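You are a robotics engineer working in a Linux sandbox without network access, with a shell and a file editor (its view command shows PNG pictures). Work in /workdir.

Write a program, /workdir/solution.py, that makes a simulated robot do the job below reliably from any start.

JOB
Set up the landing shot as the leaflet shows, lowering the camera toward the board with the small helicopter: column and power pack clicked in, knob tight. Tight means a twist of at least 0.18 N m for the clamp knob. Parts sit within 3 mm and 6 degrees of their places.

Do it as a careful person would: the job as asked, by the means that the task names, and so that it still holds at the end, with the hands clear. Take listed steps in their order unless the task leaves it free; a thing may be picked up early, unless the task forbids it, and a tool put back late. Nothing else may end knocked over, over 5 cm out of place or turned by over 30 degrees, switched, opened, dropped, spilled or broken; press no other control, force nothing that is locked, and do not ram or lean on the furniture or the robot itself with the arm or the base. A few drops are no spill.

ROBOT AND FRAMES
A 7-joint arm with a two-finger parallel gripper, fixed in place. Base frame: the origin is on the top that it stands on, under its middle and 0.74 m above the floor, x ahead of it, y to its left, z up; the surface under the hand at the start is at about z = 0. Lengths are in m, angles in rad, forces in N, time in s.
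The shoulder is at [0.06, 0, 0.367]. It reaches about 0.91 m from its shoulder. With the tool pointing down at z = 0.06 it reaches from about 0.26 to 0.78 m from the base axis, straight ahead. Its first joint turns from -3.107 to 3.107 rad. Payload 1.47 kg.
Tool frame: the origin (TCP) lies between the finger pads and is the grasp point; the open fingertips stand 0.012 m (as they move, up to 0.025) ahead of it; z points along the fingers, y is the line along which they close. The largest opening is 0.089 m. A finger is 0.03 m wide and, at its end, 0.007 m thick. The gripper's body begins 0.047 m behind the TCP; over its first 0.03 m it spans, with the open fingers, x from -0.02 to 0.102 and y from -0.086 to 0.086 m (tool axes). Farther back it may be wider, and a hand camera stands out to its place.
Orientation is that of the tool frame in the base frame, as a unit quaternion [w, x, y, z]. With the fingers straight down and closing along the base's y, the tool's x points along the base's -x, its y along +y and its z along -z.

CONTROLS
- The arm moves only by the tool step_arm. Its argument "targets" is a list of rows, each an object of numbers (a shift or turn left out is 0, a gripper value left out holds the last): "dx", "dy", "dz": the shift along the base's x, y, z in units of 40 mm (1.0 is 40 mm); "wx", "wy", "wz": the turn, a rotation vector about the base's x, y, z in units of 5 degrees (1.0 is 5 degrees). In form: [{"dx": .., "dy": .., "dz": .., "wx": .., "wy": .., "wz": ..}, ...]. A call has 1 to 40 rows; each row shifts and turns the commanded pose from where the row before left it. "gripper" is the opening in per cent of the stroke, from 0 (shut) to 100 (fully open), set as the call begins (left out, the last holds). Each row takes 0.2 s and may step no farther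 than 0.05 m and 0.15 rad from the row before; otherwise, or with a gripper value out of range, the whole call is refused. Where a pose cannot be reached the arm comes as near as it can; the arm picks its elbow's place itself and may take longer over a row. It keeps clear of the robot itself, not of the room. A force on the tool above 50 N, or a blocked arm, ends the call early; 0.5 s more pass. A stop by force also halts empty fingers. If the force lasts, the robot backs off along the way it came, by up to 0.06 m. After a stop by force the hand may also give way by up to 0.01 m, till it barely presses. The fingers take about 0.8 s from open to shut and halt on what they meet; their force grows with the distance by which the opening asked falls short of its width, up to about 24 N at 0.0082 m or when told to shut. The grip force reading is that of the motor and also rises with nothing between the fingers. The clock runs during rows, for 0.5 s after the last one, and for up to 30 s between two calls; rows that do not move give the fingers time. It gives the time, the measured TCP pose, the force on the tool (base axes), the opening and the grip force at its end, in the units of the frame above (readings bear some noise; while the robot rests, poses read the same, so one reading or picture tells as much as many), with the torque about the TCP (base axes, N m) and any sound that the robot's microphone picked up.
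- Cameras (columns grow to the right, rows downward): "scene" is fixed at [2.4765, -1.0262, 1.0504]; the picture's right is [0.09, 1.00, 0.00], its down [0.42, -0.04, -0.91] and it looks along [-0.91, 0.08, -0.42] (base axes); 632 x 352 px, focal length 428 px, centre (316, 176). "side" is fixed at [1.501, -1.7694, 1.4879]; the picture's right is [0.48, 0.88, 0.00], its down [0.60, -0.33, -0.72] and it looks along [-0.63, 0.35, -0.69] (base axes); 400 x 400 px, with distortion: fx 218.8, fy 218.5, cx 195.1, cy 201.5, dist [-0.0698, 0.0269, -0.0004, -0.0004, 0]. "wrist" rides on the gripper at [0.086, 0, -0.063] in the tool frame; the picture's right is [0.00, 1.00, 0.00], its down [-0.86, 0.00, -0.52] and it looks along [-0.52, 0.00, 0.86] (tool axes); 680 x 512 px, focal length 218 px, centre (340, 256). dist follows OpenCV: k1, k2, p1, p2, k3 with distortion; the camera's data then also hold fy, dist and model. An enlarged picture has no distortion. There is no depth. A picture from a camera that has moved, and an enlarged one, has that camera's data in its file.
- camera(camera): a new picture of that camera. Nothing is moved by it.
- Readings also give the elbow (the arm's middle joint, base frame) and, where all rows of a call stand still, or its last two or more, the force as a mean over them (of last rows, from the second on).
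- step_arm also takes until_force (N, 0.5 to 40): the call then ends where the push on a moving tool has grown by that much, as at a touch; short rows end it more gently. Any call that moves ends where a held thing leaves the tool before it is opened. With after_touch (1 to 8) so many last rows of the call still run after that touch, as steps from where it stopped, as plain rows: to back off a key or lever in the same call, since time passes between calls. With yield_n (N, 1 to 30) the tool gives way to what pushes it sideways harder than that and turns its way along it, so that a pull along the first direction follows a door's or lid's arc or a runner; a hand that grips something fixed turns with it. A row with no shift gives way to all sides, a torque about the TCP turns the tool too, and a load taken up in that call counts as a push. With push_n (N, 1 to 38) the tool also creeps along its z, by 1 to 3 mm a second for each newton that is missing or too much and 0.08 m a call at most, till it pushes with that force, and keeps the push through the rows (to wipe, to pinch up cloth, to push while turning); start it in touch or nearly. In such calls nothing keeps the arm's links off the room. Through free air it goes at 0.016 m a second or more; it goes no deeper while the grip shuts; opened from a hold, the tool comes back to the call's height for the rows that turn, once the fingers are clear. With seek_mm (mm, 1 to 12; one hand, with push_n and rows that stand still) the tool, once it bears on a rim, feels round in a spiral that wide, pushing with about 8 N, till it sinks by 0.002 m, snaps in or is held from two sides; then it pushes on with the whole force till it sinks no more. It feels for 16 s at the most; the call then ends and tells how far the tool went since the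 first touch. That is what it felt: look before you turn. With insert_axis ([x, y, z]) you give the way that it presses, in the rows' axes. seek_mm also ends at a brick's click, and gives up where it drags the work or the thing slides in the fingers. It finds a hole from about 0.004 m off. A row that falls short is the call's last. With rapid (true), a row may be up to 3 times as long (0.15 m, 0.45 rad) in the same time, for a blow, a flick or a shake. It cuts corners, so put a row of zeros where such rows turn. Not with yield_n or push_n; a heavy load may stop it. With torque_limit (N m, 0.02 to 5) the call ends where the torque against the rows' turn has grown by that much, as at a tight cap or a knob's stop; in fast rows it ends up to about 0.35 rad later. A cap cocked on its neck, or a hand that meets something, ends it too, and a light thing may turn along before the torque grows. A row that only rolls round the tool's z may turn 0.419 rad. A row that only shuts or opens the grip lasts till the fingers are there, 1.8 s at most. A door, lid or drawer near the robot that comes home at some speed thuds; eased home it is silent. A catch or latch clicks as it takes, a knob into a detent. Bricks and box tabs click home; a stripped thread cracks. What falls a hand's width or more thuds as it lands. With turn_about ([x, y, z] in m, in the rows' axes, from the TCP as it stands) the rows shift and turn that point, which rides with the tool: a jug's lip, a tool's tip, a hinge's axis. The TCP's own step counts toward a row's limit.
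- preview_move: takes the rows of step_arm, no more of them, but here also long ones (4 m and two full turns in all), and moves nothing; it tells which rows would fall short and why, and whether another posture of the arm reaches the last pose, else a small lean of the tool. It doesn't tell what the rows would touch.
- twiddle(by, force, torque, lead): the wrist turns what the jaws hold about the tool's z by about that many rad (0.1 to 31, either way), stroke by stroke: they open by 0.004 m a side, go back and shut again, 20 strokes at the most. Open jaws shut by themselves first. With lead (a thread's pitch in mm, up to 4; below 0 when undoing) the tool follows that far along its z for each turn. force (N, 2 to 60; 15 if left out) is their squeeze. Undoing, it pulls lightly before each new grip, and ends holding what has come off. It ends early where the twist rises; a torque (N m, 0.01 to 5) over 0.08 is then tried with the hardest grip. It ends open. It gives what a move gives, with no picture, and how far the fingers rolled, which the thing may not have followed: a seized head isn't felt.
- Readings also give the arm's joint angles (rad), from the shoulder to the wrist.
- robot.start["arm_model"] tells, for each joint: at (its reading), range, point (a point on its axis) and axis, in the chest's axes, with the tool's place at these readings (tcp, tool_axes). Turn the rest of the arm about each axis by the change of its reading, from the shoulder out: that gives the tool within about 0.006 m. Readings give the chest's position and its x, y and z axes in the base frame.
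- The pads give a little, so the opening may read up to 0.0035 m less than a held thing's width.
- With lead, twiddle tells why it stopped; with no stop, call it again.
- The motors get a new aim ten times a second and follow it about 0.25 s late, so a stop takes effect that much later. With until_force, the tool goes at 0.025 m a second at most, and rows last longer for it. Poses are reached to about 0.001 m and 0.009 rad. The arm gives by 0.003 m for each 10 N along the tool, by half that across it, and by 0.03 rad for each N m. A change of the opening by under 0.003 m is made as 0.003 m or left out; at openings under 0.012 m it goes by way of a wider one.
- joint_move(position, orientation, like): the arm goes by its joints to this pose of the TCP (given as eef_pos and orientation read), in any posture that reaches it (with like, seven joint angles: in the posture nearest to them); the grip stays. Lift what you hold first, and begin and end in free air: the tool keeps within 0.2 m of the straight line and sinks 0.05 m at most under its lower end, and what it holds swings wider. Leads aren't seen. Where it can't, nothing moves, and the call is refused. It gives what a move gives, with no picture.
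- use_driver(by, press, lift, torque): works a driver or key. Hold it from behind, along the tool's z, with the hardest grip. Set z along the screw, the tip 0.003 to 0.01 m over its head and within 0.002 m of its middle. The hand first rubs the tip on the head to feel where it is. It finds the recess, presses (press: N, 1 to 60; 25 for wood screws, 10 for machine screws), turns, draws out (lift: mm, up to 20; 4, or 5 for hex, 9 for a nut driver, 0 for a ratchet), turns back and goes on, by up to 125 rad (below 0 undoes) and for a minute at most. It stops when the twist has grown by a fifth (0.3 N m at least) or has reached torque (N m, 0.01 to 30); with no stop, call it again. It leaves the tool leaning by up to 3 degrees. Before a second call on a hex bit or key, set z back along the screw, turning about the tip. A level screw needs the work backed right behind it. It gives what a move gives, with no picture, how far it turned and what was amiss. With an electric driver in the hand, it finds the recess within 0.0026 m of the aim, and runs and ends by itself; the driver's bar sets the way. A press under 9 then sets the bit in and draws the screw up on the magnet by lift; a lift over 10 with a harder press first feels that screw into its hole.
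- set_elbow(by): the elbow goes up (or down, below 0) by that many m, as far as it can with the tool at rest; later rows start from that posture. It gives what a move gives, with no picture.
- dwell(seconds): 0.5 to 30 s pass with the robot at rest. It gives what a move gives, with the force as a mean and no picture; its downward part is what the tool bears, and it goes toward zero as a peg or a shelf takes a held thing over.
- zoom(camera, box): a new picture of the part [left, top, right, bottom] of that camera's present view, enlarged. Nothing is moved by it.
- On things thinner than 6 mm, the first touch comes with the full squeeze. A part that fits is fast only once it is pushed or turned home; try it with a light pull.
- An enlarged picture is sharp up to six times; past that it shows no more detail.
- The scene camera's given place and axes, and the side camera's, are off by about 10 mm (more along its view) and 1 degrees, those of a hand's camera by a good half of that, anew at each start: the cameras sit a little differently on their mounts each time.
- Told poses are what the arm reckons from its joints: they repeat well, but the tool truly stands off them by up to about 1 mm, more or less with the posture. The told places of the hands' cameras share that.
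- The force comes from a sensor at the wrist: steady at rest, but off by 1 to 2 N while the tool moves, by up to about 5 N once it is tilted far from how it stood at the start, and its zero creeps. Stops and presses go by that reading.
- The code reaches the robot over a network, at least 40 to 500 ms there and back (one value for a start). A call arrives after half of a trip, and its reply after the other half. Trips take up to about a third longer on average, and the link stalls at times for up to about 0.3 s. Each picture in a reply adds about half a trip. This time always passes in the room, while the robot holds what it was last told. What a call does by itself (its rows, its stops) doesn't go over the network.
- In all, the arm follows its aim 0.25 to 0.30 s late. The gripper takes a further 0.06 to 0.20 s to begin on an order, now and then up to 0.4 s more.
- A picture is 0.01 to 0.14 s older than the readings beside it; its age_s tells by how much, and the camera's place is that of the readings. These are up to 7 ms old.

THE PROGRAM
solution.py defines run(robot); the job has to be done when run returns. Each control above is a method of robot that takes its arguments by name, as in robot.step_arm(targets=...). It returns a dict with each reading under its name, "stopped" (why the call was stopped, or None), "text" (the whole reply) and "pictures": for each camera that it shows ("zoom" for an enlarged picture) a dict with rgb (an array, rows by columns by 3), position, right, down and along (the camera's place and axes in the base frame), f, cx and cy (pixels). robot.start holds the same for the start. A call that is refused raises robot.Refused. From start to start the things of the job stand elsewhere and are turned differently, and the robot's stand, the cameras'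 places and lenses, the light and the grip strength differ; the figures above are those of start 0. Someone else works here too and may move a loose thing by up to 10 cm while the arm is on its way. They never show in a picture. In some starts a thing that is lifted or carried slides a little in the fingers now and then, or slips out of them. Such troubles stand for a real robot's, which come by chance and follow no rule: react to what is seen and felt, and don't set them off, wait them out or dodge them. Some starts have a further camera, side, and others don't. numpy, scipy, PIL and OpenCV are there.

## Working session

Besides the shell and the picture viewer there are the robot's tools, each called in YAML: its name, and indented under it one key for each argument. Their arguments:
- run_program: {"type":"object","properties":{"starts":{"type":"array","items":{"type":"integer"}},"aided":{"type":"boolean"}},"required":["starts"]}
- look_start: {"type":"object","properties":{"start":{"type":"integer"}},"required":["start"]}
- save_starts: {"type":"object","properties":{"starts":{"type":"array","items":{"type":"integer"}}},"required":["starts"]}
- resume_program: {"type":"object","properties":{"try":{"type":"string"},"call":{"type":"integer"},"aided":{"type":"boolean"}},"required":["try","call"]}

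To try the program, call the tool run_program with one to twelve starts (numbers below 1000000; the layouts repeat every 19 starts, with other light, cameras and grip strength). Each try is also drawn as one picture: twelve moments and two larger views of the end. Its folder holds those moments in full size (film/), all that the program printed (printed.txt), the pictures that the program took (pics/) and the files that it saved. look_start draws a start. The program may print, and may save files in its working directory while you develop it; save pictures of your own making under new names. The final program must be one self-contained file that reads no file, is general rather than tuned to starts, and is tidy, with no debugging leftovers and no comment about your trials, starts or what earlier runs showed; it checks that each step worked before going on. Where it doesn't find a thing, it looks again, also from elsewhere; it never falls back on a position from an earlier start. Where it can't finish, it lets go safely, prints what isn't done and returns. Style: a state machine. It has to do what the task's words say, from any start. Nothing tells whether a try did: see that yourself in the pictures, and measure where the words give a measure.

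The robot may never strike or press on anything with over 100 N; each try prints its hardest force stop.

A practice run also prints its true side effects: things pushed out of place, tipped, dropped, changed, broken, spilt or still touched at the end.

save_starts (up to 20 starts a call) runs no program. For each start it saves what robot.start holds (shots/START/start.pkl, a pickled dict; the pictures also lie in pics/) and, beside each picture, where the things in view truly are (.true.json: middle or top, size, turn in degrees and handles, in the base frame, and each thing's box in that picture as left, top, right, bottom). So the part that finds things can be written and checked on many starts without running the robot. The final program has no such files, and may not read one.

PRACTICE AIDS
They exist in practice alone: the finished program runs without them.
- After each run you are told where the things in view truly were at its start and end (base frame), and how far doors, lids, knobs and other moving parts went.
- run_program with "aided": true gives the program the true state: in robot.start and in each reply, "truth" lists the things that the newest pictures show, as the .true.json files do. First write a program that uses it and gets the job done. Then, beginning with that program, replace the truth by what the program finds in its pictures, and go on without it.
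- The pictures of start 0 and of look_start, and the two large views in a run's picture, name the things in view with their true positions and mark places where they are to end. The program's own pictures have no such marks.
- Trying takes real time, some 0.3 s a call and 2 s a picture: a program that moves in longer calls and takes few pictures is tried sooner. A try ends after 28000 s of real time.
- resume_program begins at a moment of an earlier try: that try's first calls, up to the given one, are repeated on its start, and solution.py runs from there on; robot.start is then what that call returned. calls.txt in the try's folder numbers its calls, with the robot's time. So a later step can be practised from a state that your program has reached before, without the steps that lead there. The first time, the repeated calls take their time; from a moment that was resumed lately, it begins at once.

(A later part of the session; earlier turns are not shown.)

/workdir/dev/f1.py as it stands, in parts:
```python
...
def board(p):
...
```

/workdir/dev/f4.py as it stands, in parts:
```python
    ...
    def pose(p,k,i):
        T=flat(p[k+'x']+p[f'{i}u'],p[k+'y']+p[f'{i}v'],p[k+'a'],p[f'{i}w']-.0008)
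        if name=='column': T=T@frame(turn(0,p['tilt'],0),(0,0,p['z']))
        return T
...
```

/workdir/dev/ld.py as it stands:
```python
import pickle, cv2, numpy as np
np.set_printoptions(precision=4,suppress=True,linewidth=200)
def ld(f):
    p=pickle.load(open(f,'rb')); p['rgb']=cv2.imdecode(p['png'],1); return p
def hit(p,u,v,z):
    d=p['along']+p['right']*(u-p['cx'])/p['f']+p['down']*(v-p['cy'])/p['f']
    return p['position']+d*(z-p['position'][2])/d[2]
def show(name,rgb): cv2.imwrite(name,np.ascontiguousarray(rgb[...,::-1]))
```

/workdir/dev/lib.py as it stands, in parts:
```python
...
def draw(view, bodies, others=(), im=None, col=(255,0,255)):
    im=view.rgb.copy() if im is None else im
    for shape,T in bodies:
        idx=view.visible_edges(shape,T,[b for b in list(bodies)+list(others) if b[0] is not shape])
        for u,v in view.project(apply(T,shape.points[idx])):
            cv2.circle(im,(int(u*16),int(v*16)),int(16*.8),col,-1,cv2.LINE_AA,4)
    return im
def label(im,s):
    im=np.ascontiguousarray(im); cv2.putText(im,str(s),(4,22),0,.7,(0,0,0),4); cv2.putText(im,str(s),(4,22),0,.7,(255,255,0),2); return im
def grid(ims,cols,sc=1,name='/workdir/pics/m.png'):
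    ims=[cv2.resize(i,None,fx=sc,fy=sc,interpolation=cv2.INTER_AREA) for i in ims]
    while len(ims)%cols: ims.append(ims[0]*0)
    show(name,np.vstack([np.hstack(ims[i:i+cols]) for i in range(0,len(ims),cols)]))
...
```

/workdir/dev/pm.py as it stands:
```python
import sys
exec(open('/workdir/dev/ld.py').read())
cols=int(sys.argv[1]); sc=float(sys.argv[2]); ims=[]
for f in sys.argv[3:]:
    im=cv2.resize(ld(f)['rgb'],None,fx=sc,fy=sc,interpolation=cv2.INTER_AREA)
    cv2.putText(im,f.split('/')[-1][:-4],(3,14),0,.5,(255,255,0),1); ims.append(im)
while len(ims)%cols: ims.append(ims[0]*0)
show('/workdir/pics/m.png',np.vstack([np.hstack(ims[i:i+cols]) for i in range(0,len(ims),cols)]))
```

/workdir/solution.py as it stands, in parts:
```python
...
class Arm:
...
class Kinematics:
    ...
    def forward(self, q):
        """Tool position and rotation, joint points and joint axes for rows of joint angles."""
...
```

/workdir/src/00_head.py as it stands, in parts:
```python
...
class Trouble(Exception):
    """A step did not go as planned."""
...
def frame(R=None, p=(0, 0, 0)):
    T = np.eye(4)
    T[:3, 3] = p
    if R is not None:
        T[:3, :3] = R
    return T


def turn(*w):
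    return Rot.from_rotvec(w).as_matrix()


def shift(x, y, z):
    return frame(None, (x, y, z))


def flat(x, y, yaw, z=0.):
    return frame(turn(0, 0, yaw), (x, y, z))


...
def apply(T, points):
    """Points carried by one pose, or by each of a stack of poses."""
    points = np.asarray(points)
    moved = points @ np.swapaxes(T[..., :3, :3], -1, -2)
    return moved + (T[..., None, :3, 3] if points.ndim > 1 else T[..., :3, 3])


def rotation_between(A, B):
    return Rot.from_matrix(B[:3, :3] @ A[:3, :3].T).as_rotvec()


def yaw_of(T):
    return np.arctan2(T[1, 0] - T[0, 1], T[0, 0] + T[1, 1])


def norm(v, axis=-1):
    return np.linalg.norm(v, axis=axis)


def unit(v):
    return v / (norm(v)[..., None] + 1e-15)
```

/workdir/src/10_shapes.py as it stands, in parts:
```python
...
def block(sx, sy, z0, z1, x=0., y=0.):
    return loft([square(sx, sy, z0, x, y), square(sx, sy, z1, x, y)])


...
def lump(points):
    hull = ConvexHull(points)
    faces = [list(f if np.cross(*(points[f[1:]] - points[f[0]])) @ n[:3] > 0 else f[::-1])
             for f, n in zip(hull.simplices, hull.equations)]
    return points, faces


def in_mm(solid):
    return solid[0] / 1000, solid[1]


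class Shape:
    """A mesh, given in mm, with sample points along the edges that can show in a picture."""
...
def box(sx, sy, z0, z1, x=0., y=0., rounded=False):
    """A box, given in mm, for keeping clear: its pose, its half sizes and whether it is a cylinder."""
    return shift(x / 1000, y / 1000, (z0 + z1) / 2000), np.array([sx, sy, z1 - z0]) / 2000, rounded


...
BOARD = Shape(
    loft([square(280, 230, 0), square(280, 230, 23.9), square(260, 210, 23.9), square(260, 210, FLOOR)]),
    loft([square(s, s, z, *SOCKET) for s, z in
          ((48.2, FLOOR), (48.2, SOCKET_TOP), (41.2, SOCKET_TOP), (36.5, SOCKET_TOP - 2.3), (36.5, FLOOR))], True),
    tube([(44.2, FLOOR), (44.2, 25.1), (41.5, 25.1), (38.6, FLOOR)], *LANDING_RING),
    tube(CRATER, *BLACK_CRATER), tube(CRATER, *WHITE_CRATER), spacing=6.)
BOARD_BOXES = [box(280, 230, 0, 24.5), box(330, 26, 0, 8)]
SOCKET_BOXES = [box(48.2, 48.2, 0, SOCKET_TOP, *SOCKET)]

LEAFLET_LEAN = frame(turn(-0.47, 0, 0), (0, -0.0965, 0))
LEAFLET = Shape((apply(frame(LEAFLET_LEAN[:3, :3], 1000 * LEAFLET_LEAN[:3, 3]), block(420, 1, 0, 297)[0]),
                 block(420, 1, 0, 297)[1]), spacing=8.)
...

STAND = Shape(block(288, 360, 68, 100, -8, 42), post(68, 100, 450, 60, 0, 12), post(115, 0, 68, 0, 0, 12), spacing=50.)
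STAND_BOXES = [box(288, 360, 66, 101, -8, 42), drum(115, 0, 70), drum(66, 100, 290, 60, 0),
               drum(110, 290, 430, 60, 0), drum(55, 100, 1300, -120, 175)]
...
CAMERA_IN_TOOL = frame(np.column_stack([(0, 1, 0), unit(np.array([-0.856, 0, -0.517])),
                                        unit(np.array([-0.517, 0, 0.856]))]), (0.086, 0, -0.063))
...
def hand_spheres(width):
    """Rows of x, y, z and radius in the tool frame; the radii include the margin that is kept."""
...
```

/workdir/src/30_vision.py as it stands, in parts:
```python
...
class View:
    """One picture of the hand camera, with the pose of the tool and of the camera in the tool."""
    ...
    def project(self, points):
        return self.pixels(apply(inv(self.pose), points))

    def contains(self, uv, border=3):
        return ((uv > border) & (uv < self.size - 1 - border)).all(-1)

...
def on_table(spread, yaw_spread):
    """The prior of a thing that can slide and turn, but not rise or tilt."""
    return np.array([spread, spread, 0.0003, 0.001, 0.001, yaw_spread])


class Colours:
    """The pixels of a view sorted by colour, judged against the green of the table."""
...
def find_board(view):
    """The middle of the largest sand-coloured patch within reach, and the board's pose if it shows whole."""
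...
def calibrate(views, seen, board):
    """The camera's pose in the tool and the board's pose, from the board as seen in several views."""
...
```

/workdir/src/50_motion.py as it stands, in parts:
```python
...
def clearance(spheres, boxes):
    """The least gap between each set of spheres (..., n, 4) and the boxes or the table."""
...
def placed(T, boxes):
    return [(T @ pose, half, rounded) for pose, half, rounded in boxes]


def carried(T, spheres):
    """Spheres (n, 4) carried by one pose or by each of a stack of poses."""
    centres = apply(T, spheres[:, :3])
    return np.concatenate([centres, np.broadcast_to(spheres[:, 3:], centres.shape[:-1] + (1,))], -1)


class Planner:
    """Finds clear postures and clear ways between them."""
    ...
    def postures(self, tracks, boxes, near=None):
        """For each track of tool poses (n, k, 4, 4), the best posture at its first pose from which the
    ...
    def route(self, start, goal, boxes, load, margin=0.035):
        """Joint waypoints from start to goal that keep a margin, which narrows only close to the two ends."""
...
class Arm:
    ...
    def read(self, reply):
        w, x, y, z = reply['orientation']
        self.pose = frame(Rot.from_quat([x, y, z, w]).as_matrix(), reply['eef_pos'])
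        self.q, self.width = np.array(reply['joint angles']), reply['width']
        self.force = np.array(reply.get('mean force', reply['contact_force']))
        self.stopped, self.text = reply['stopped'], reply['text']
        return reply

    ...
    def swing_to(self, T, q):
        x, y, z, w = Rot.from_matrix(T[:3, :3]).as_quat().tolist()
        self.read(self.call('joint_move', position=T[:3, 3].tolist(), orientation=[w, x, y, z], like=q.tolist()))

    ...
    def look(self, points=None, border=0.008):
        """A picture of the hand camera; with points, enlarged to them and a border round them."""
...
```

View /workdir/pics/m.png

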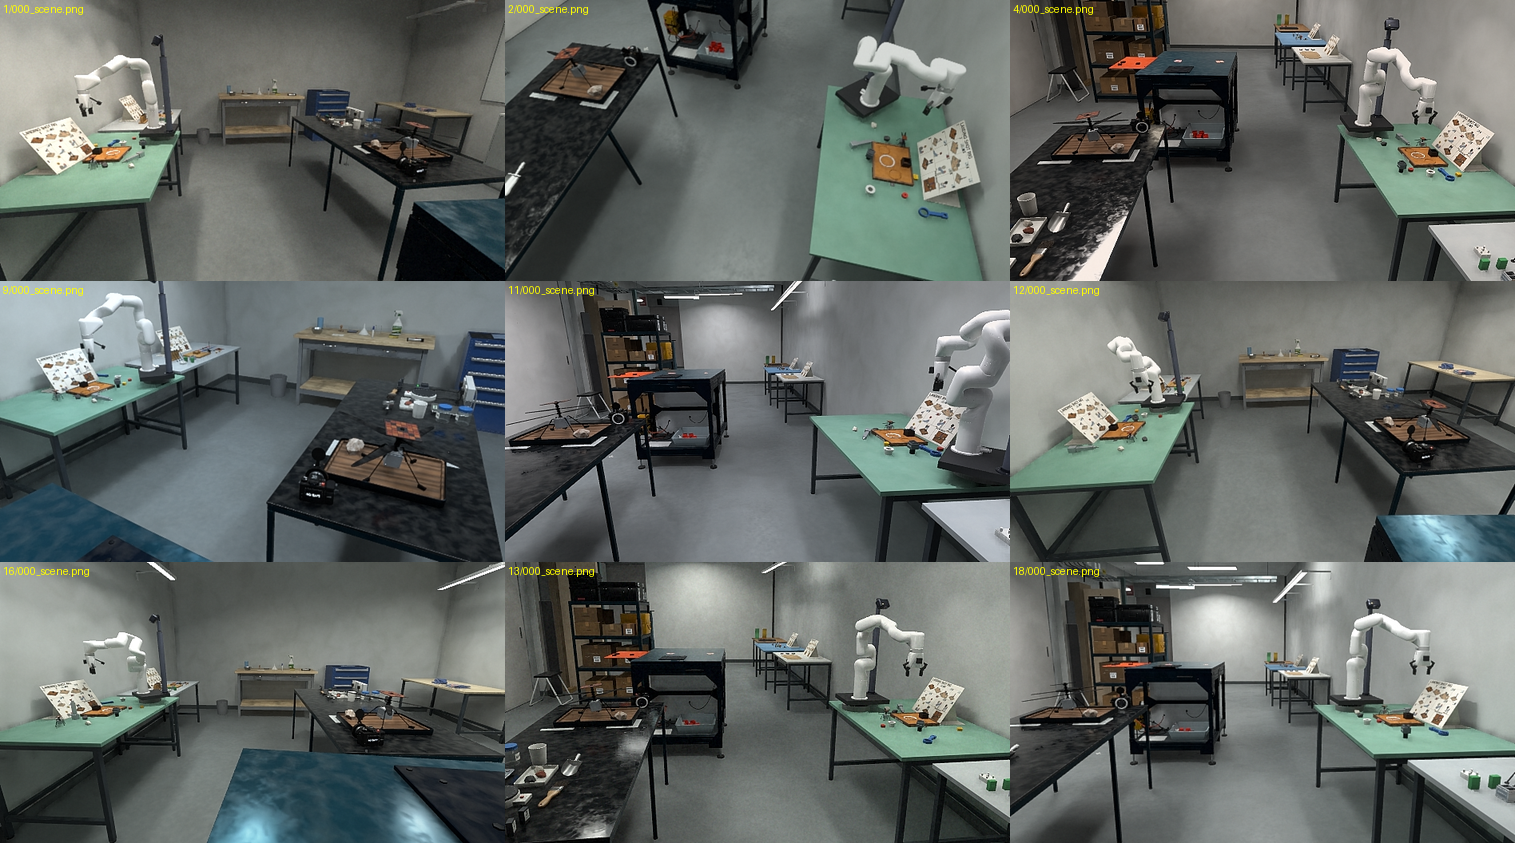

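```bash
cd /workdir && python - <<'E'
import re
s=open('src/10_shapes.py').read()
s=s.replace('''def in_mm(solid):
    return solid[0] / 1000, solid[1]
''','''def turned(solid, *w, to=(0, 0, 0)):
    return apply(frame(turn(*w), to), solid[0]), solid[1]
''')
a=s.index('LEAFLET_LEAN =');b=s.index('STAND = Shape')
s=s[:a]+'''LEAFLET = Shape(turned(block(420, 1, 0, 297), -0.47, 0, 0, to=(0, -96.5, 0)), spacing=8.)
LEAFLET_BOXES = [(frame(turn(-0.47, 0, 0), (0, -0.011, 0.124)), np.array([0.215, 0.025, 0.153]), False),
                 box(430, 100, 0, 150, 0, 55)]
LEAFLET_USUALLY = shift(0, 0.248, 0)
WALL_BOXES = [box(4000, 1000, 0, 2000, 0, 860)]

'''+s[b:]
open('src/10_shapes.py','w').write(s)
E
cat > src/60_pilot.py <<'E'


class Scene:
    """What is known of the table, and how high the things not yet found on it may stand."""

    def __init__(self):
        self.board = self.leaflet = None
        self.parts, self.unknown = {}, 290

    def boxes(self, but=None):
        boxes = [box(4000, 4000, -100, self.unknown)]
        if self.board is not None:
            boxes += placed(self.board, BOARD_BOXES + SOCKET_BOXES + WALL_BOXES)
            if self.leaflet is None:
                boxes += placed(self.board, [box(640, 300, 0, 280, 0, 270)])
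        if self.leaflet is not None:
            boxes += placed(self.leaflet, LEAFLET_BOXES)
        return boxes + [b for part, T in self.parts.items() if part is not but for b in placed(T, part.boxes)]

    def bodies(self, but=None):
        fixed = [(STAND, np.eye(4)), (BOARD, self.board), (LEAFLET, self.leaflet)]
        loose = [(part.shape, T) for part, T in self.parts.items() if part is not but]
        return [(shape, T) for shape, T in fixed + loose if T is not None]


ATTITUDES = np.array([frame(turn(lean * np.cos(way), lean * np.sin(way), 0) @ turn(0, 0, yaw) @ turn(0, np.pi, 0))
                      for lean in (0, 0.3, 0.6, 0.9) for way in np.arange(8 if lean else 1) * np.pi / 4
                      for yaw in np.arange(12) * np.pi / 6])


class Pilot:
    """Takes the hand, and what it holds, through the free space of the scene."""

    def __init__(self, robot, scene):
        self.arm, self.planner, self.scene = Arm(robot), Planner(robot.start), scene
        self.held = self.in_hand = None

    def load(self):
        spheres = hand_spheres(self.arm.width)
        return spheres if self.held is None else np.vstack([spheres, carried(self.in_hand, self.held.spheres)])

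    def travel(self, T, q):
        """Go by the joints to the pose T in the posture q, in legs short enough to run as planned."""
        kin = self.planner.kin
        legs = self.planner.route(self.arm.q, q, self.scene.boxes(), self.load())
        here = self.arm.q
        while legs:
            way = kin.forward(np.linspace(here, legs[0], 11))[0][:, :3, 3]
            if (norm(way - np.linspace(way[0], way[-1], 11)).max() > 0.1
                    or way[:, 2].min() < min(way[0, 2], way[-1, 2]) - 0.03):
                legs.insert(0, (here + legs[0]) / 2)
                continue
            here = legs.pop(0)
            self.arm.swing_to(kin.forward(here)[0][0] if legs else T, here)
            if self.arm.stopped:
                raise Trouble(f'the arm was stopped: {self.arm.stopped}')

    def face(self, point, distance, slant, unlike=()):
        """Bring the camera to see the point from about this far and this far off the vertical,
        with the hand turned otherwise than in the poses unlike."""
        boxes = self.scene.boxes()
        for scale in (1, 1.25, 1.6, 2.2):
            poses = ATTITUDES.copy()
            aim = apply(self.arm.mount, scale * distance * unit(np.array([0, -0.3, 1])))
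            poses[:, :3, 3] = point - poses[:, :3, :3] @ aim
            rays = unit(apply(poses, self.arm.mount[:3, 3]) - point)
            cost = 2 * np.abs(np.arccos(rays[:, 2]) - slant)
            for T in unlike:
                cost += np.maximum(0, 1.4 - Rot.from_matrix(poses[:, :3, :3] @ T[:3, :3].T).magnitude())
            sight = point + rays[:, None] * np.linspace(0.05, scale * distance, 12)[:, None]
            cost += 2 * (clearance(np.dstack([sight, np.full(sight.shape[:2], 0.01)]), boxes[1:] + STAND_BOXES) < 0)
            free = clearance(carried(poses, self.load()), boxes + STAND_BOXES) > 0.025
            if free.any():
                q, strain = self.planner.postures(poses[free, None], boxes, self.arm.q)
                best = np.argmin(strain + cost[free])
                if strain[best] + cost[free][best] < 1.5 * scale:
                    return self.travel(poses[free][best], q[best])
        raise Trouble('no place to look from')
E
cat > dev/build.sh <<'E'
#!/bin/bash
cd /workdir; cat src/*.py "$@" > solution.py; python -m py_compile solution.py && wc -l solution.py; rm -rf __pycache__
E
chmod +x dev/build.sh
cat > dev/keep.py <<'E'

import pickle, time
np.set_printoptions(precision=4,suppress=True,linewidth=200)
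LAST={}
_call=Arm.call
def _c(self,control,**k):
    r=_call(self,control,**k)
    if r.get('truth'):
        LAST['truth']=r['truth']
    if 'time_s' in r: LAST['t']=r['time_s']
    return r
Arm.call=_c
def keep(view,name,**extra):
    pickle.dump(dict(png=cv2.imencode('.png',view.rgb)[1],f=view.f,cx=view.c[0]+.5,cy=view.c[1]+.5,tool=view.tool,mount=inv(view.tool)@view.pose,width=view.width,truth=LAST.get('truth'),**extra),open(name+'.pkl','wb'))
def things(tr):
    if isinstance(tr,dict): tr=tr.get('things',tr)
    return {t['name']:t for t in tr}
E
cat > dev/e3.py <<'E'
def run(robot):
    scene=Scene(); pilot=Pilot(robot,scene); arm=pilot.arm
    TR=things(robot.start['truth'])
    view=View(robot.start['pictures']['wrist'],arm.pose,arm.mount,arm.width)
    spot,scene.board=find_board(view); tried=[]
    while scene.board is None:
        pilot.face(spot,0.45,0.3,tried); tried.append(arm.pose)
        spot,scene.board=find_board(arm.look())
    scene.unknown=180
    views,seen=[],[]
    for k in range(5):
        t=time.time()
        pilot.face(scene.board[:3,3],0.3,0.35,[v.tool for v in views])
        v=arm.look(apply(scene.board,BOARD.v),0.03)
        T,s=fit(BOARD,scene.board,[v],np.array([.02]*3+[.03]*3),0.02)
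        T,s=fit(BOARD,T,[v],np.array([.02]*3+[.03]*3),0.003)
        views.append(v); seen.append(T)
        keep(v,f'board_{k}')
        print(k,LAST['t'],round(time.time()-t,1),s,T[:3,3],yaw_of(T),arm.q)
        if k>=2:
            m,b,rms=calibrate(views,seen,scene.board)
            print('  cal',1000*(m[:3,3]-CAMERA_IN_TOOL[:3,3]),1000*rotation_between(CAMERA_IN_TOOL,m),b[:3,3],yaw_of(b),rms)
    arm.mount,scene.board=m,b
    pickle.dump((m,b),open('cal.pkl','wb'))
    pilot.face(apply(scene.board,(0,0.2,0.12)),0.36,0.8)
    v=arm.look(); keep(v,'leaf_0'); TR.update(things(LAST['truth']))
    lf=TR['camera rig leaflet']; L=flat(*lf['centre'][:2],np.radians(lf['yaw']))
    keep(arm.look(apply(L,LEAFLET.v)),'leaf_1')
    scene.leaflet=L
    got=set()
    for k,p in enumerate([(0.25,-0.1,0),(0,-0.25,0),(-0.25,-0.1,0)]):
        pilot.face(apply(scene.board,p),0.42,0.2)
        v=arm.look(); keep(v,f'wide_{k}'); tr=things(LAST['truth']); print(k,LAST['t'],arm.q,list(tr))
        for n,t in tr.items():
            c=np.array(t['centre']); uv=v.project(c)
            if 'leaflet' in n or n in got or not (30<uv[0]<650 and 30<uv[1]<290): continue
            got.add(n)
            keep(arm.look(c[None],max(t['size'])/2+0.03),f'z_{n.replace(" ","-")}')
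    print(len(got))
E
dev/build.sh dev/keep.py dev/e3.py
```

```text
837 solution.py
```

run_program:
  starts: [0,11]
  aided: true

```text
start 0: the program crashed; ended at 27 s after 18 calls; force stops 0; side effects: none; picture: runs/011_start0/film.png
truly, at the start (base frame, m): black boulder middle [0.264, 0.121, 0.015], turned 32.0 degrees; white boulder middle [0.185, 0.054, 0.015], turned 82.0 degrees; small helicopter middle [0.52, 0.024, 0.035], turned 128.0 degrees; camera bracket middle [0.811, 0.166, 0.009], turned 110.0 degrees; ring lamp middle [0.717, -0.036, 0.017], turned -70.0 degrees; descent camera middle [0.818, -0.063, 0.038], turned 114.0 degrees; column middle [0.238, 0.257, 0.015], turned -33.0 degrees; clamp knob middle [0.628, 0.052, 0.009], turned -167.0 degrees; power pack middle [0.698, 0.245, 0.01], turned -92.0 degrees
truly, at the end (base frame, m): black boulder middle [0.264, 0.121, 0.015], turned 32.0 degrees; white boulder middle [0.185, 0.054, 0.015], turned 82.0 degrees; small helicopter middle [0.52, 0.024, 0.035], turned 128.0 degrees; camera bracket middle [0.811, 0.166, 0.009], turned 110.0 degrees; ring lamp middle [0.717, -0.036, 0.017], turned -70.0 degrees; descent camera middle [0.818, -0.063, 0.038], turned 114.0 degrees; column middle [0.238, 0.257, 0.015], turned -33.0 degrees; clamp knob middle [0.628, 0.052, 0.009], turned -167.0 degrees; power pack middle [0.698, 0.245, 0.01], turned -92.0 degrees
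0 6.2 2.4 0.8318845103388756 [ 0.517   0.1925 -0.0028] 0.002605599842147378 [ 0.393  0.241  0.024  2.042 -0.009  0.862  2.519]
1 10.8 3.5 0.8310635188275923 [ 0.5221  0.1926 -0.0024] 0.003227981564303512 [ 0.379  0.19   0.042  2.112 -0.009  0.84   0.949]
2 15.6 3.9 0.837639213844246 [ 0.5222  0.1963 -0.0018] 0.0030140279958699606 [ 0.349  0.183  0.042  2.119 -0.014  0.843 -0.653]
  cal [-2.7852  0.8271 -2.3093] [ 7.692  -0.6385 -4.6006] [0.5198 0.1946 0.    ] 0.007559880251552068 0.00034512245038931835
3 20.3 3.8 0.8244185869629771 [ 0.5185  0.1962 -0.0021] 0.005052103929583354 [ 0.387  0.23  -0.003  2.054  0.     0.859 -2.236]
  cal [-2.7536 -0.4377 -2.3261] [  7.0943   0.081  -21.2273] [0.5199 0.1945 0.0001] 0.024755011280677582 0.00039757433538532697
4 22.6 2.2 0.8309820306627632 [ 0.5204  0.1975 -0.0017] 0.0023650294074226445 [ 0.428  0.216 -0.051  2.075  0.016  0.852 -1.719]
  cal [-2.7856  0.561  -2.2407] [ 7.2572  0.4901 -5.9504] [0.5201 0.1945 0.0001] 0.009296696987950052 0.0004294596760405923
Traceback (most recent call last):
  File "solution.py", line 825, in run
    lf=TR['camera rig leaflet']; L=flat(*lf['centre'][:2],np.radians(lf['yaw']))
       ~~^^^^^^^^^^^^^^^^^^^^^^
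KeyError: 'camera rig leaflet'

start 11: the program ran to its end; ended at 32 s after 34 calls; force stops 0; side effects: none; picture: runs/011_start11/film.png
truly, at the start (base frame, m): black boulder middle [0.616, -0.357, 0.015], turned 174.0 degrees; white boulder middle [0.733, -0.293, 0.015], turned 169.0 degrees; small helicopter middle [0.55, -0.454, 0.035], turned 67.0 degrees; camera bracket middle [0.236, -0.164, 0.009], turned -127.0 degrees; ring lamp middle [0.407, 0.01, 0.017], turned 83.0 degrees; descent camera middle [0.306, -0.081, 0.038], turned -45.0 degrees; column middle [0.621, -0.207, 0.015], turned 101.0 degrees; clamp knob middle [0.196, -0.232, 0.009], turned -145.0 degrees; power pack middle [0.461, -0.124, 0.01], turned 112.0 degrees; camera rig leaflet middle [0.259, -0.49, 0.133], turned 135.0 degrees
truly, at the end (base frame, m): black boulder middle [0.616, -0.357, 0.015], turned 174.0 degrees; white boulder middle [0.733, -0.293, 0.015], turned 169.0 degrees; small helicopter middle [0.55, -0.454, 0.035], turned 67.0 degrees; camera bracket middle [0.236, -0.164, 0.009], turned -127.0 degrees; ring lamp middle [0.407, 0.01, 0.017], turned 83.0 degrees; descent camera middle [0.306, -0.081, 0.038], turned -45.0 degrees; column middle [0.621, -0.207, 0.015], turned 101.0 degrees; clamp knob middle [0.196, -0.232, 0.009], turned -145.0 degrees; power pack middle [0.461, -0.124, 0.01], turned 112.0 degrees
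0 3.0 3.5 0.8418893020864313 [ 0.4453 -0.3015  0.0069] 2.3489050457463305 [-0.689  0.218  0.038  2.073 -0.007  0.85   2.496]
1 8.1 4.7 0.8450538847813426 [ 0.4495 -0.3033  0.0067] 2.35001318454087 [-0.696  0.173  0.049  2.135 -0.007  0.84   0.93 ]
2 12.3 3.4 0.847879905225574 [ 0.4522 -0.2989  0.0068] 2.3503476761735573 [-0.677  0.166 -0.002  2.143 -0.002  0.834 -0.679]
  cal [-2.9     1.8411  6.9182] [ 2.4603 -1.5591 -0.1714] [ 0.4486 -0.3001  0.    ] 2.349907547977804 0.00019327414406393838
3 16.7 3.4 0.8544854461753137 [ 0.4475 -0.2963  0.0065] 2.350801287376832 [-0.745  0.215  0.065  2.079 -0.021  0.855 -2.241]
  cal [-2.8506  2.8489  6.8822] [ 1.9324 -2.2644 16.0001] [ 0.4486 -0.3001  0.    ] 2.334029857393494 0.00022912791260949037
4 19.6 2.6 0.8732293067568115 [ 0.4495 -0.2962  0.0065] 2.348824225872726 [-0.705  0.197  0.017  2.103 -0.007  0.843 -1.73 ]
  cal [-2.8534  2.5414  6.8498] [ 1.5828 -2.4216 13.1186] [ 0.4487 -0.3     0.    ] 2.3366791372973306 0.00023042356422035444
0 24.8 [-0.358 -0.106  0.003  2.094  0.124  1.424 -1.958] ['white boulder', 'small helicopter', 'camera bracket', 'ring lamp', 'descent camera', 'column', 'clamp knob', 'power pack']
1 27.7 [-0.398  0.106 -0.056  1.922  0.335  1.042 -2.185] ['black boulder', 'white boulder', 'small helicopter', 'camera bracket', 'ring lamp', 'descent camera', 'column', 'clamp knob', 'power pack']
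2 31.1 [-0.487  0.482 -0.019  1.452 -0.089  0.922 -0.459] ['black boulder', 'white boulder', 'small helicopter', 'camera bracket', 'ring lamp', 'descent camera', 'column', 'clamp knob', 'power pack']
9
```

```bash
cd /workdir && cat >> dev/lib.py <<'E'
def ldv(f,mount=None):
    p=pickle.load(open(f,'rb')); p['rgb']=cv2.imdecode(p['png'],1)
    v=View(p,p['tool'],p['mount'] if mount is None else mount,p['width']); v.p=p
    tr=p.get('truth') or []
    if isinstance(tr,dict): tr=tr['things']
    v.truth={t['name']:t for t in tr}
    return v
E
python - <<'E'
exec(open('/workdir/dev/lib.py').read())
d='/workdir/runs/011_start11/'
m,b=pickle.load(open(d+'cal.pkl','rb'))
L=flat(.259,-.49,np.radians(135))
ims=[draw(ldv(d+f+'.pkl'),[(LEAFLET,L),(BOARD,b),(STAND,np.eye(4))]) for f in ['leaf_0','leaf_1','wide_0','wide_1','wide_2']]
ims.append(ldv(d+'board_1.pkl').rgb)
grid(ims,3,.8)
E
```

```text
(no output)
```

View /workdir/pics/m.png

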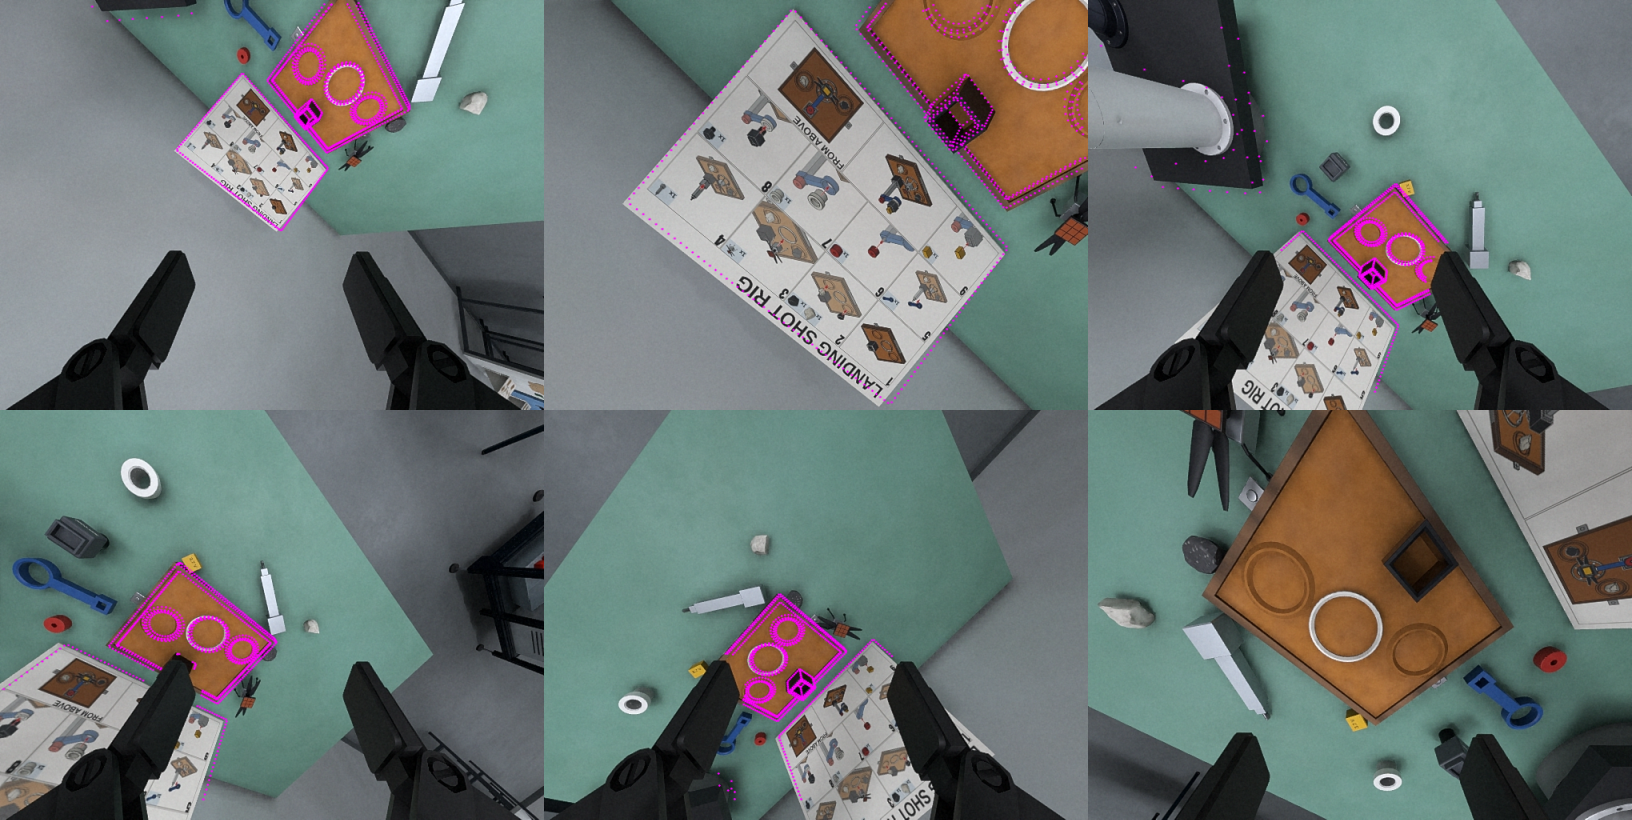

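```bash
cd /workdir && python - <<'E'
s=open('src/60_pilot.py').read()
s=s.replace('''                cost += np.maximum(0, 1.4 - Rot.from_matrix(poses[:, :3, :3] @ T[:3, :3].T).magnitude())
''','''                cost += 0.6 * np.maximum(0, 1.4 - Rot.from_matrix(poses[:, :3, :3] @ T[:3, :3].T).magnitude())
                cost += 1.5 * np.maximum(0, 0.45 - norm(poses[:, 2, :3] - T[2, :3]))
''')
open('src/60_pilot.py','w').write(s)
E
cat > dev/e3.py <<'E'
def face2(pilot,point,dist,slant,az):
    boxes=pilot.scene.boxes(); arm=pilot.arm
    d=-np.array([np.sin(slant)*np.cos(az),np.sin(slant)*np.sin(az),np.cos(slant)])
    poses=[]
    for dd in (dist,dist*1.3,dist*1.7):
      for pv in (-0.7,-0.3,0.05):
        for pu in (-0.5,0,0.5):
          a=arm.mount[:3,:3]@unit(np.array([pu,pv,1]))
          R0=Rot.align_vectors([d],[a])[0].as_matrix()
          for r in np.arange(12)*np.pi/6:
            R=turn(*(d*r))@R0
            poses.append(frame(R,point-d*dd-R@arm.mount[:3,3]))
    poses=np.array(poses); cost=np.repeat([0,.5,1.],len(poses)//3)
    free=clearance(carried(poses,pilot.load()),boxes+STAND_BOXES)>0.025
    sight=point-d*np.linspace(0.045,dist,12)[:,None]
    if not free.any() or clearance(np.c_[sight,np.full(12,.012)],boxes[1:])<0: return False
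    q,st=pilot.planner.postures(poses[free,None],boxes,arm.q)
    b=np.argmin(st+cost[free])
    if st[b]>2: return False
    try: pilot.travel(poses[free][b],q[b])
    except Trouble as e: print(e); return False
    return True
class Fake:
    def __init__(s,t):
        s.boxes=[box(*(1000*np.array(t['size'][:2])),-500*t['size'][2],500*t['size'][2])]
def run(robot):
    scene=Scene(); pilot=Pilot(robot,scene); arm=pilot.arm
    TR=things(robot.start['truth'])
    view=View(robot.start['pictures']['wrist'],arm.pose,arm.mount,arm.width)
    spot,scene.board=find_board(view); tried=[]
    while scene.board is None:
        pilot.face(spot,0.45,0.3,tried); tried.append(arm.pose)
        spot,scene.board=find_board(arm.look())
    scene.unknown=180
    views,seen=[],[]
    for k in range(5):
        t=time.time()
        pilot.face(scene.board[:3,3],0.3,0.45,[v.tool for v in views])
        v=arm.look(apply(scene.board,BOARD.v),0.03)
        T,s=fit(BOARD,scene.board,[v],np.array([.02]*3+[.03]*3),0.02)
        T,s=fit(BOARD,T,[v],np.array([.02]*3+[.03]*3),0.003)
        views.append(v); seen.append(T)
        keep(v,f'board_{k}')
        print(k,LAST['t'],round(s,2),v.tool[2,:3],v.pose[2,3].round(2),end='')
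        if k>=2:
            m,b,rms=calibrate(views,seen,scene.board)
            print('  cal',(1000*(m[:3,3]-CAMERA_IN_TOOL[:3,3])).round(1),(1000*rotation_between(CAMERA_IN_TOOL,m)).round(1),b[:3,3],round(yaw_of(b),4),round(1000*rms,2),end='')
        print()
    arm.mount,scene.board=m,b
    pickle.dump((m,b),open('cal.pkl','wb'))
    pilot.face(apply(scene.board,(0,0.2,0.12)),0.36,0.8)
    v=arm.look(); keep(v,'leaf_0'); TR.update(things(LAST['truth']))
    L,s=fit(LEAFLET,b@LEAFLET_USUALLY,[v],on_table(.05,.1),0.08)
    L,s=fit(LEAFLET,L,[v],on_table(.05,.1),0.02); print('leaf',s,L[:3,3],yaw_of(L))
    keep(arm.look(apply(L@frame(turn(-0.47,0,0),(0,-0.0965,0)),[(0,0,0),(.21,0,0),(0,0,.1),(.21,0,.1)])),'leaf_1')
    got=set()
    for k,p in enumerate([(0.25,-0.1,0),(0,-0.25,0),(-0.25,-0.1,0)]):
        pilot.face(apply(scene.board,p),0.42,0.2)
        v=arm.look(); keep(v,f'wide_{k}'); tr=things(LAST['truth']); TR.update(tr)
        for n,t in tr.items():
            c=np.array(t['centre']); uv=v.project(c)
            if 'leaflet' in n or n in got or not (30<uv[0]<650 and 30<uv[1]<290): continue
            got.add(n)
            keep(arm.look(c[None],max(t['size'])/2+0.03),f'z_{n.replace(" ","-")}')
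    print(len(got))
    if not BOULDERS: return
    scene.unknown=0
    for n,t in TR.items():
        if 'leaflet' not in n: scene.parts[Fake(t)]=frame(turn(0,0,np.radians(t['yaw']))@(turn(0,np.radians(t['tilt']),0) if n=='column' else turn(np.radians(t['tilt']),0,0)),t['centre'])
    for n in ('black boulder','white boulder'):
        c=np.array(TR[n]['centre']); k=0
        for az in np.arange(12)*np.pi/6:
            for sl in ([0.02] if az==0 else [])+([0.45] if round(az/(np.pi/6))%3==0 else [])+([0.9] if round(az/(np.pi/6))%2==1 else [])+[1.35]:
                if face2(pilot,c,0.17,sl,az) or (sl>1.3 and face2(pilot,c,0.17,1.15,az)):
                    keep(arm.look(c[None],0.032),f'{n[:5]}_{k}'); k+=1
        print(n,k,LAST['t'])
BOULDERS=True
E
dev/build.sh dev/keep.py dev/e3.py
```

```text
876 solution.py
```

run_program:
  starts: [9]
  aided: true

```text
start 9: the program ran to its end; ended at 168 s after 126 calls; force stops 0; side effects: none; picture: runs/012_start9/film.png
truly, at the start (base frame, m): black boulder middle [0.59, 0.28, 0.015], turned -108.0 degrees; white boulder middle [0.47, 0.399, 0.015], turned -62.0 degrees; small helicopter middle [0.731, 0.237, 0.035], turned 136.0 degrees; camera bracket middle [0.464, -0.29, 0.009], turned 62.0 degrees; ring lamp middle [0.31, -0.133, 0.017], turned -25.0 degrees; descent camera middle [0.309, 0.094, 0.038], turned 105.0 degrees; column middle [0.414, 0.359, 0.015], turned 141.0 degrees; power pack middle [0.261, 0.038, 0.01], turned 66.0 degrees
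truly, at the end (base frame, m): black boulder middle [0.59, 0.28, 0.015], turned -108.0 degrees; white boulder middle [0.47, 0.399, 0.015], turned -62.0 degrees; small helicopter middle [0.731, 0.237, 0.035], turned 136.0 degrees; camera bracket middle [0.464, -0.29, 0.009], turned 62.0 degrees; ring lamp middle [0.31, -0.133, 0.017], turned -25.0 degrees; descent camera middle [0.309, 0.094, 0.038], turned 105.0 degrees; column middle [0.414, 0.359, 0.015], turned 141.0 degrees; clamp knob middle [0.217, -0.063, 0.009], turned 110.0 degrees; power pack middle [0.261, 0.038, 0.01], turned 66.0 degrees; camera rig leaflet middle [0.678, -0.094, 0.133], turned -131.0 degrees
0 2.1 0.8 [ 0.0019 -0.0005 -1.    ] 0.29
1 6.3 0.77 [ 0.0017  0.001  -1.    ] 0.29
2 11.5 0.77 [ 0.3996  0.3977 -0.8259] 0.34  cal [-3.7 -3.4 -3.6] [-2.2  0.1  6.4] [ 0.5125  0.0951 -0.0004] -2.3586 0.12
3 14.3 0.8 [ 0.567   0.0023 -0.8237] 0.35  cal [-3.7 -3.2 -3.3] [-1.8  0.4  7.5] [ 0.5126  0.0952 -0.0007] -2.3597 0.18
4 22.9 0.75 [ 0.2862 -0.4905 -0.8231] 0.33  cal [-3.7 -3.2 -3.5] [-2.   0.8  7.1] [ 0.5126  0.0953 -0.0005] -2.359 0.19
leaf 0.6230437364865387 [ 0.684  -0.1009 -0.0004] -2.2318299014281973
9
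black boulder 16 99.2
white boulder 18 167.6
```

```bash
cd /workdir && sed -i 's/^BOULDERS=True/BOULDERS=False/' dev/e3.py && dev/build.sh dev/keep.py dev/e3.py && python dev/pm.py 6 0.38 $(ls -v runs/012_start9/black_*.pkl runs/012_start9/white_*.pkl)
```

```text
876 solution.py
```

View /workdir/pics/m.png

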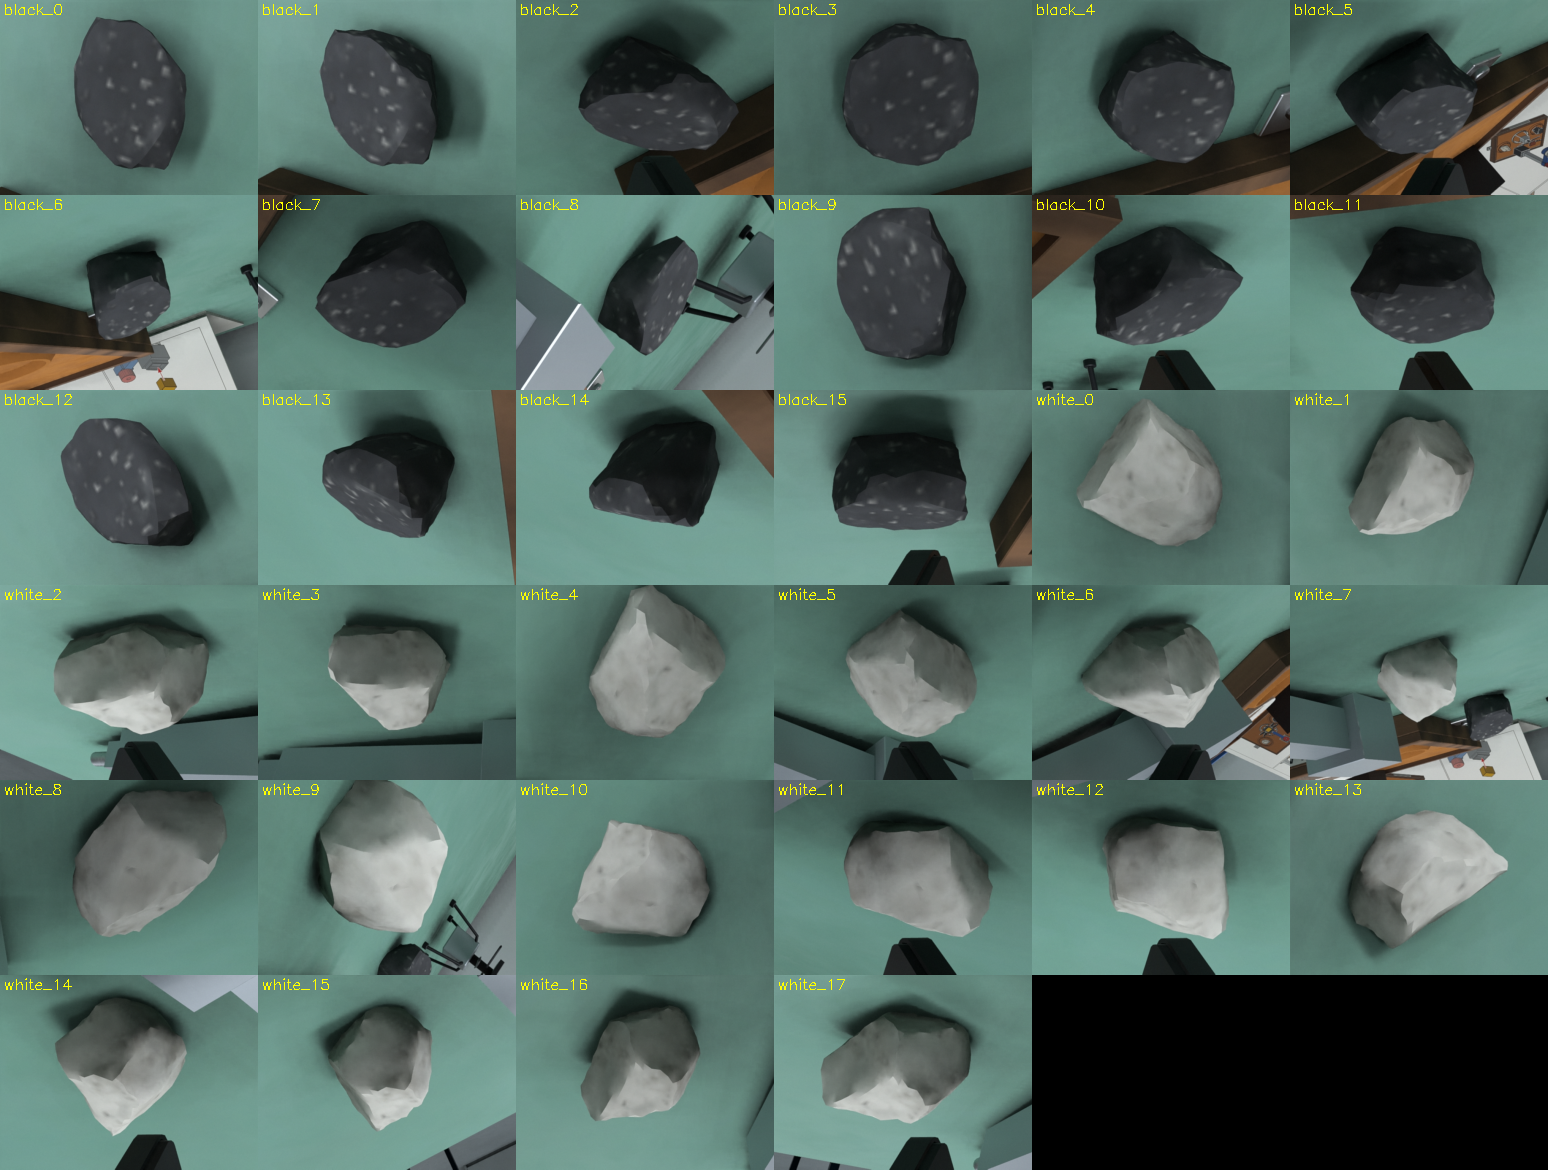

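```bash
cd /workdir && cat > dev/carve.py <<'E'
exec(open('/workdir/dev/lib.py').read())
d='/workdir/runs/012_start9/'
out={}
for n,c,yaw in (('black',(0.59,0.28),-108),('white',(0.47,0.399),-62)):
    T=flat(*c,np.radians(yaw),-0.0003)
    vs=[ldv(f) for f in sorted(glob.glob(d+n+'_*.pkl'))]
    g=np.stack(np.meshgrid(np.arange(-24,24,.5),np.arange(-21,21,.5),np.arange(0,33,.5),indexing='ij'),-1).reshape(-1,3)
    masks=[]
    for v in vs:
        C=Colours(v)
        m=(C.red<(0.15 if n=='black' else 0.11))&(C.red>-.3)&(C.light>(-1.75 if n=='black' else -2.5))&(C.blue<.12)
        if n=='black': m|=(C.red>0.7)&(C.light>-1.5)
        m=cv2.morphologyEx(m.astype(np.uint8),cv2.MORPH_OPEN,np.ones((7,7),np.uint8))>0
        masks.append(m)
    votes=np.zeros(len(g),int)
    for v,m in zip(vs,masks):
        uv=np.round(v.project(apply(T,g/1000))).astype(int); ok=v.contains(uv,0)
        votes[ok]+=m[uv[ok,1],uv[ok,0]]
    P=g[votes<=1]
    # keep main component
    from scipy import ndimage
    vol=(votes<=1).reshape(96,84,66); lab,k=ndimage.label(vol); P=g[(lab==lab[48,42,25]).ravel()]
    H=P[ConvexHull(P).vertices]; print(n,len(H),H.min(0),H.max(0))
    # greedy simplification
    sel=[int(np.argmax(H@dd)) for dd in np.r_[np.eye(3),-np.eye(3)]]
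    while len(sel)<40:
        eq=ConvexHull(H[sel]).equations; dist=(H@eq[:,:3].T+eq[:,3]).max(1); sel.append(int(dist.argmax()))
    print(dist.max())
    V=H[sel]; out[n]=V
    S=Shape(lump(V),crease=3)
    ims=[]
    for v,m in zip(vs,masks):
        im=v.rgb.copy(); im[m]=im[m]//2+np.array([0,0,90],np.uint8)
        ims.append(draw(v,[(S,T)],im=im,col=(255,255,0)))
    out[n+'ims']=ims
grid(out['blackims'][:12]+out['whiteims'][:12],6,.4)
pickle.dump({k:out[k] for k in ('black','white')},open('/workdir/dev/boulders0.pkl','wb'))
E
python dev/carve.py
```

```text
black 332 [-20.5 -18.    0. ] [20.  17.  32.5]
1.0377342255778181
white 415 [-21. -18.   0.] [20.5 17.  30.5]
1.0752999769868943
```

View /workdir/pics/m.png

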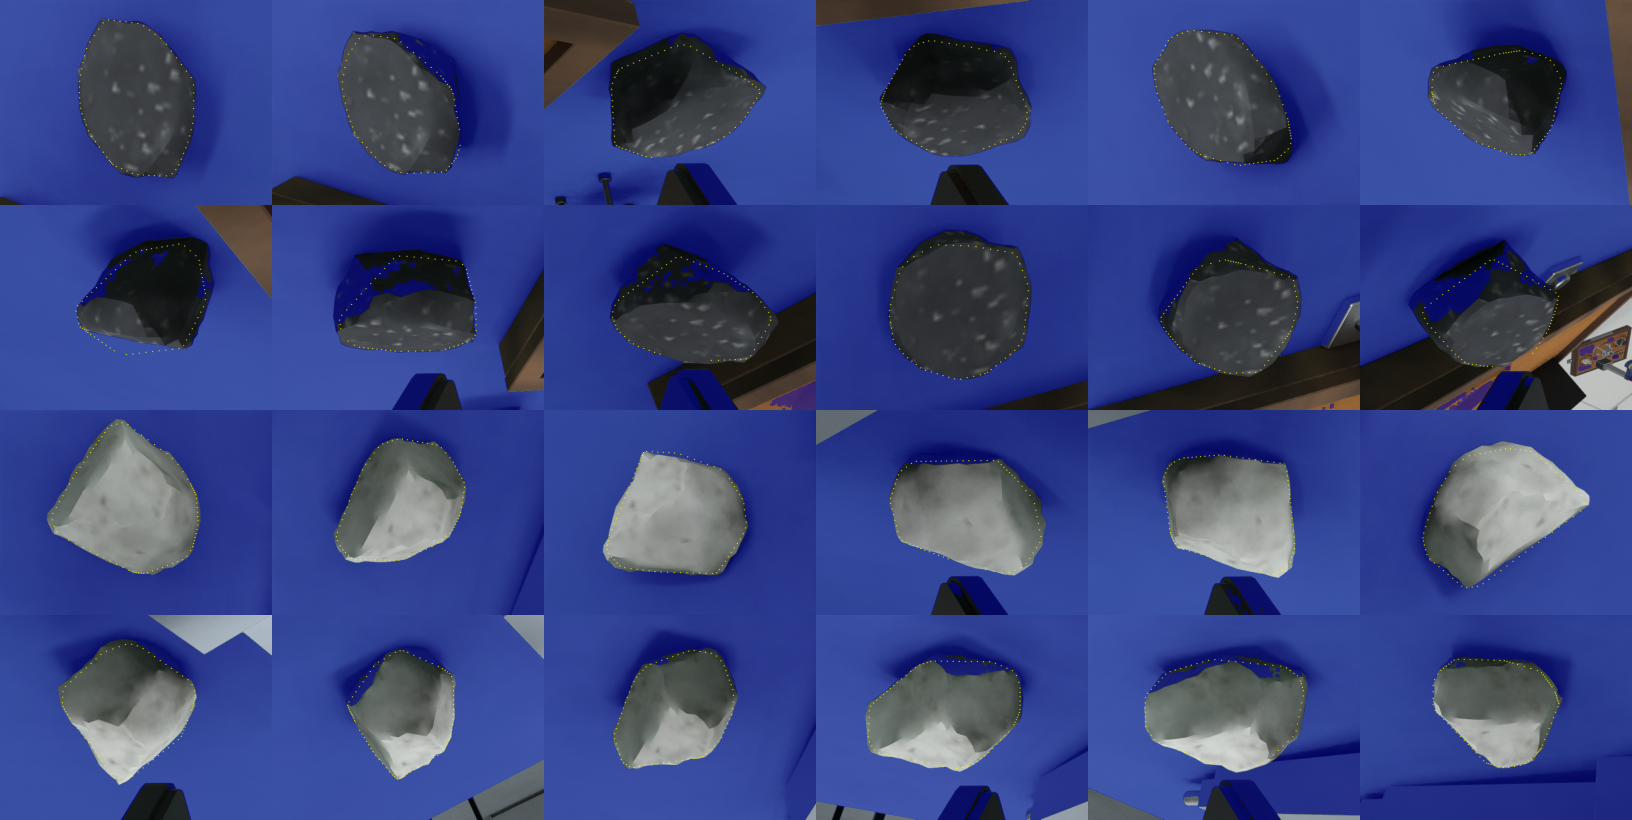

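```bash
cd /workdir && python - <<'E'
exec(open('/workdir/dev/lib.py').read())
d='/workdir/runs/012_start9/'
ims=[]
for f in ['black_15','black_2','black_5','black_14','white_2','white_15']:
    v=ldv(d+f+'.pkl'); C=Colours(v)
    ims.append((255*(v.rgb/255.)**.45).astype(np.uint8))
    ims.append(cv2.applyColorMap(np.clip((C.red+.1)*600,0,255).astype(np.uint8),cv2.COLORMAP_JET)[...,::-1])
    ims.append(cv2.applyColorMap(np.clip((C.light+2.5)*100,0,255).astype(np.uint8),cv2.COLORMAP_JET)[...,::-1])
grid(ims,6,.36)
E
```

```text
(no output)
```

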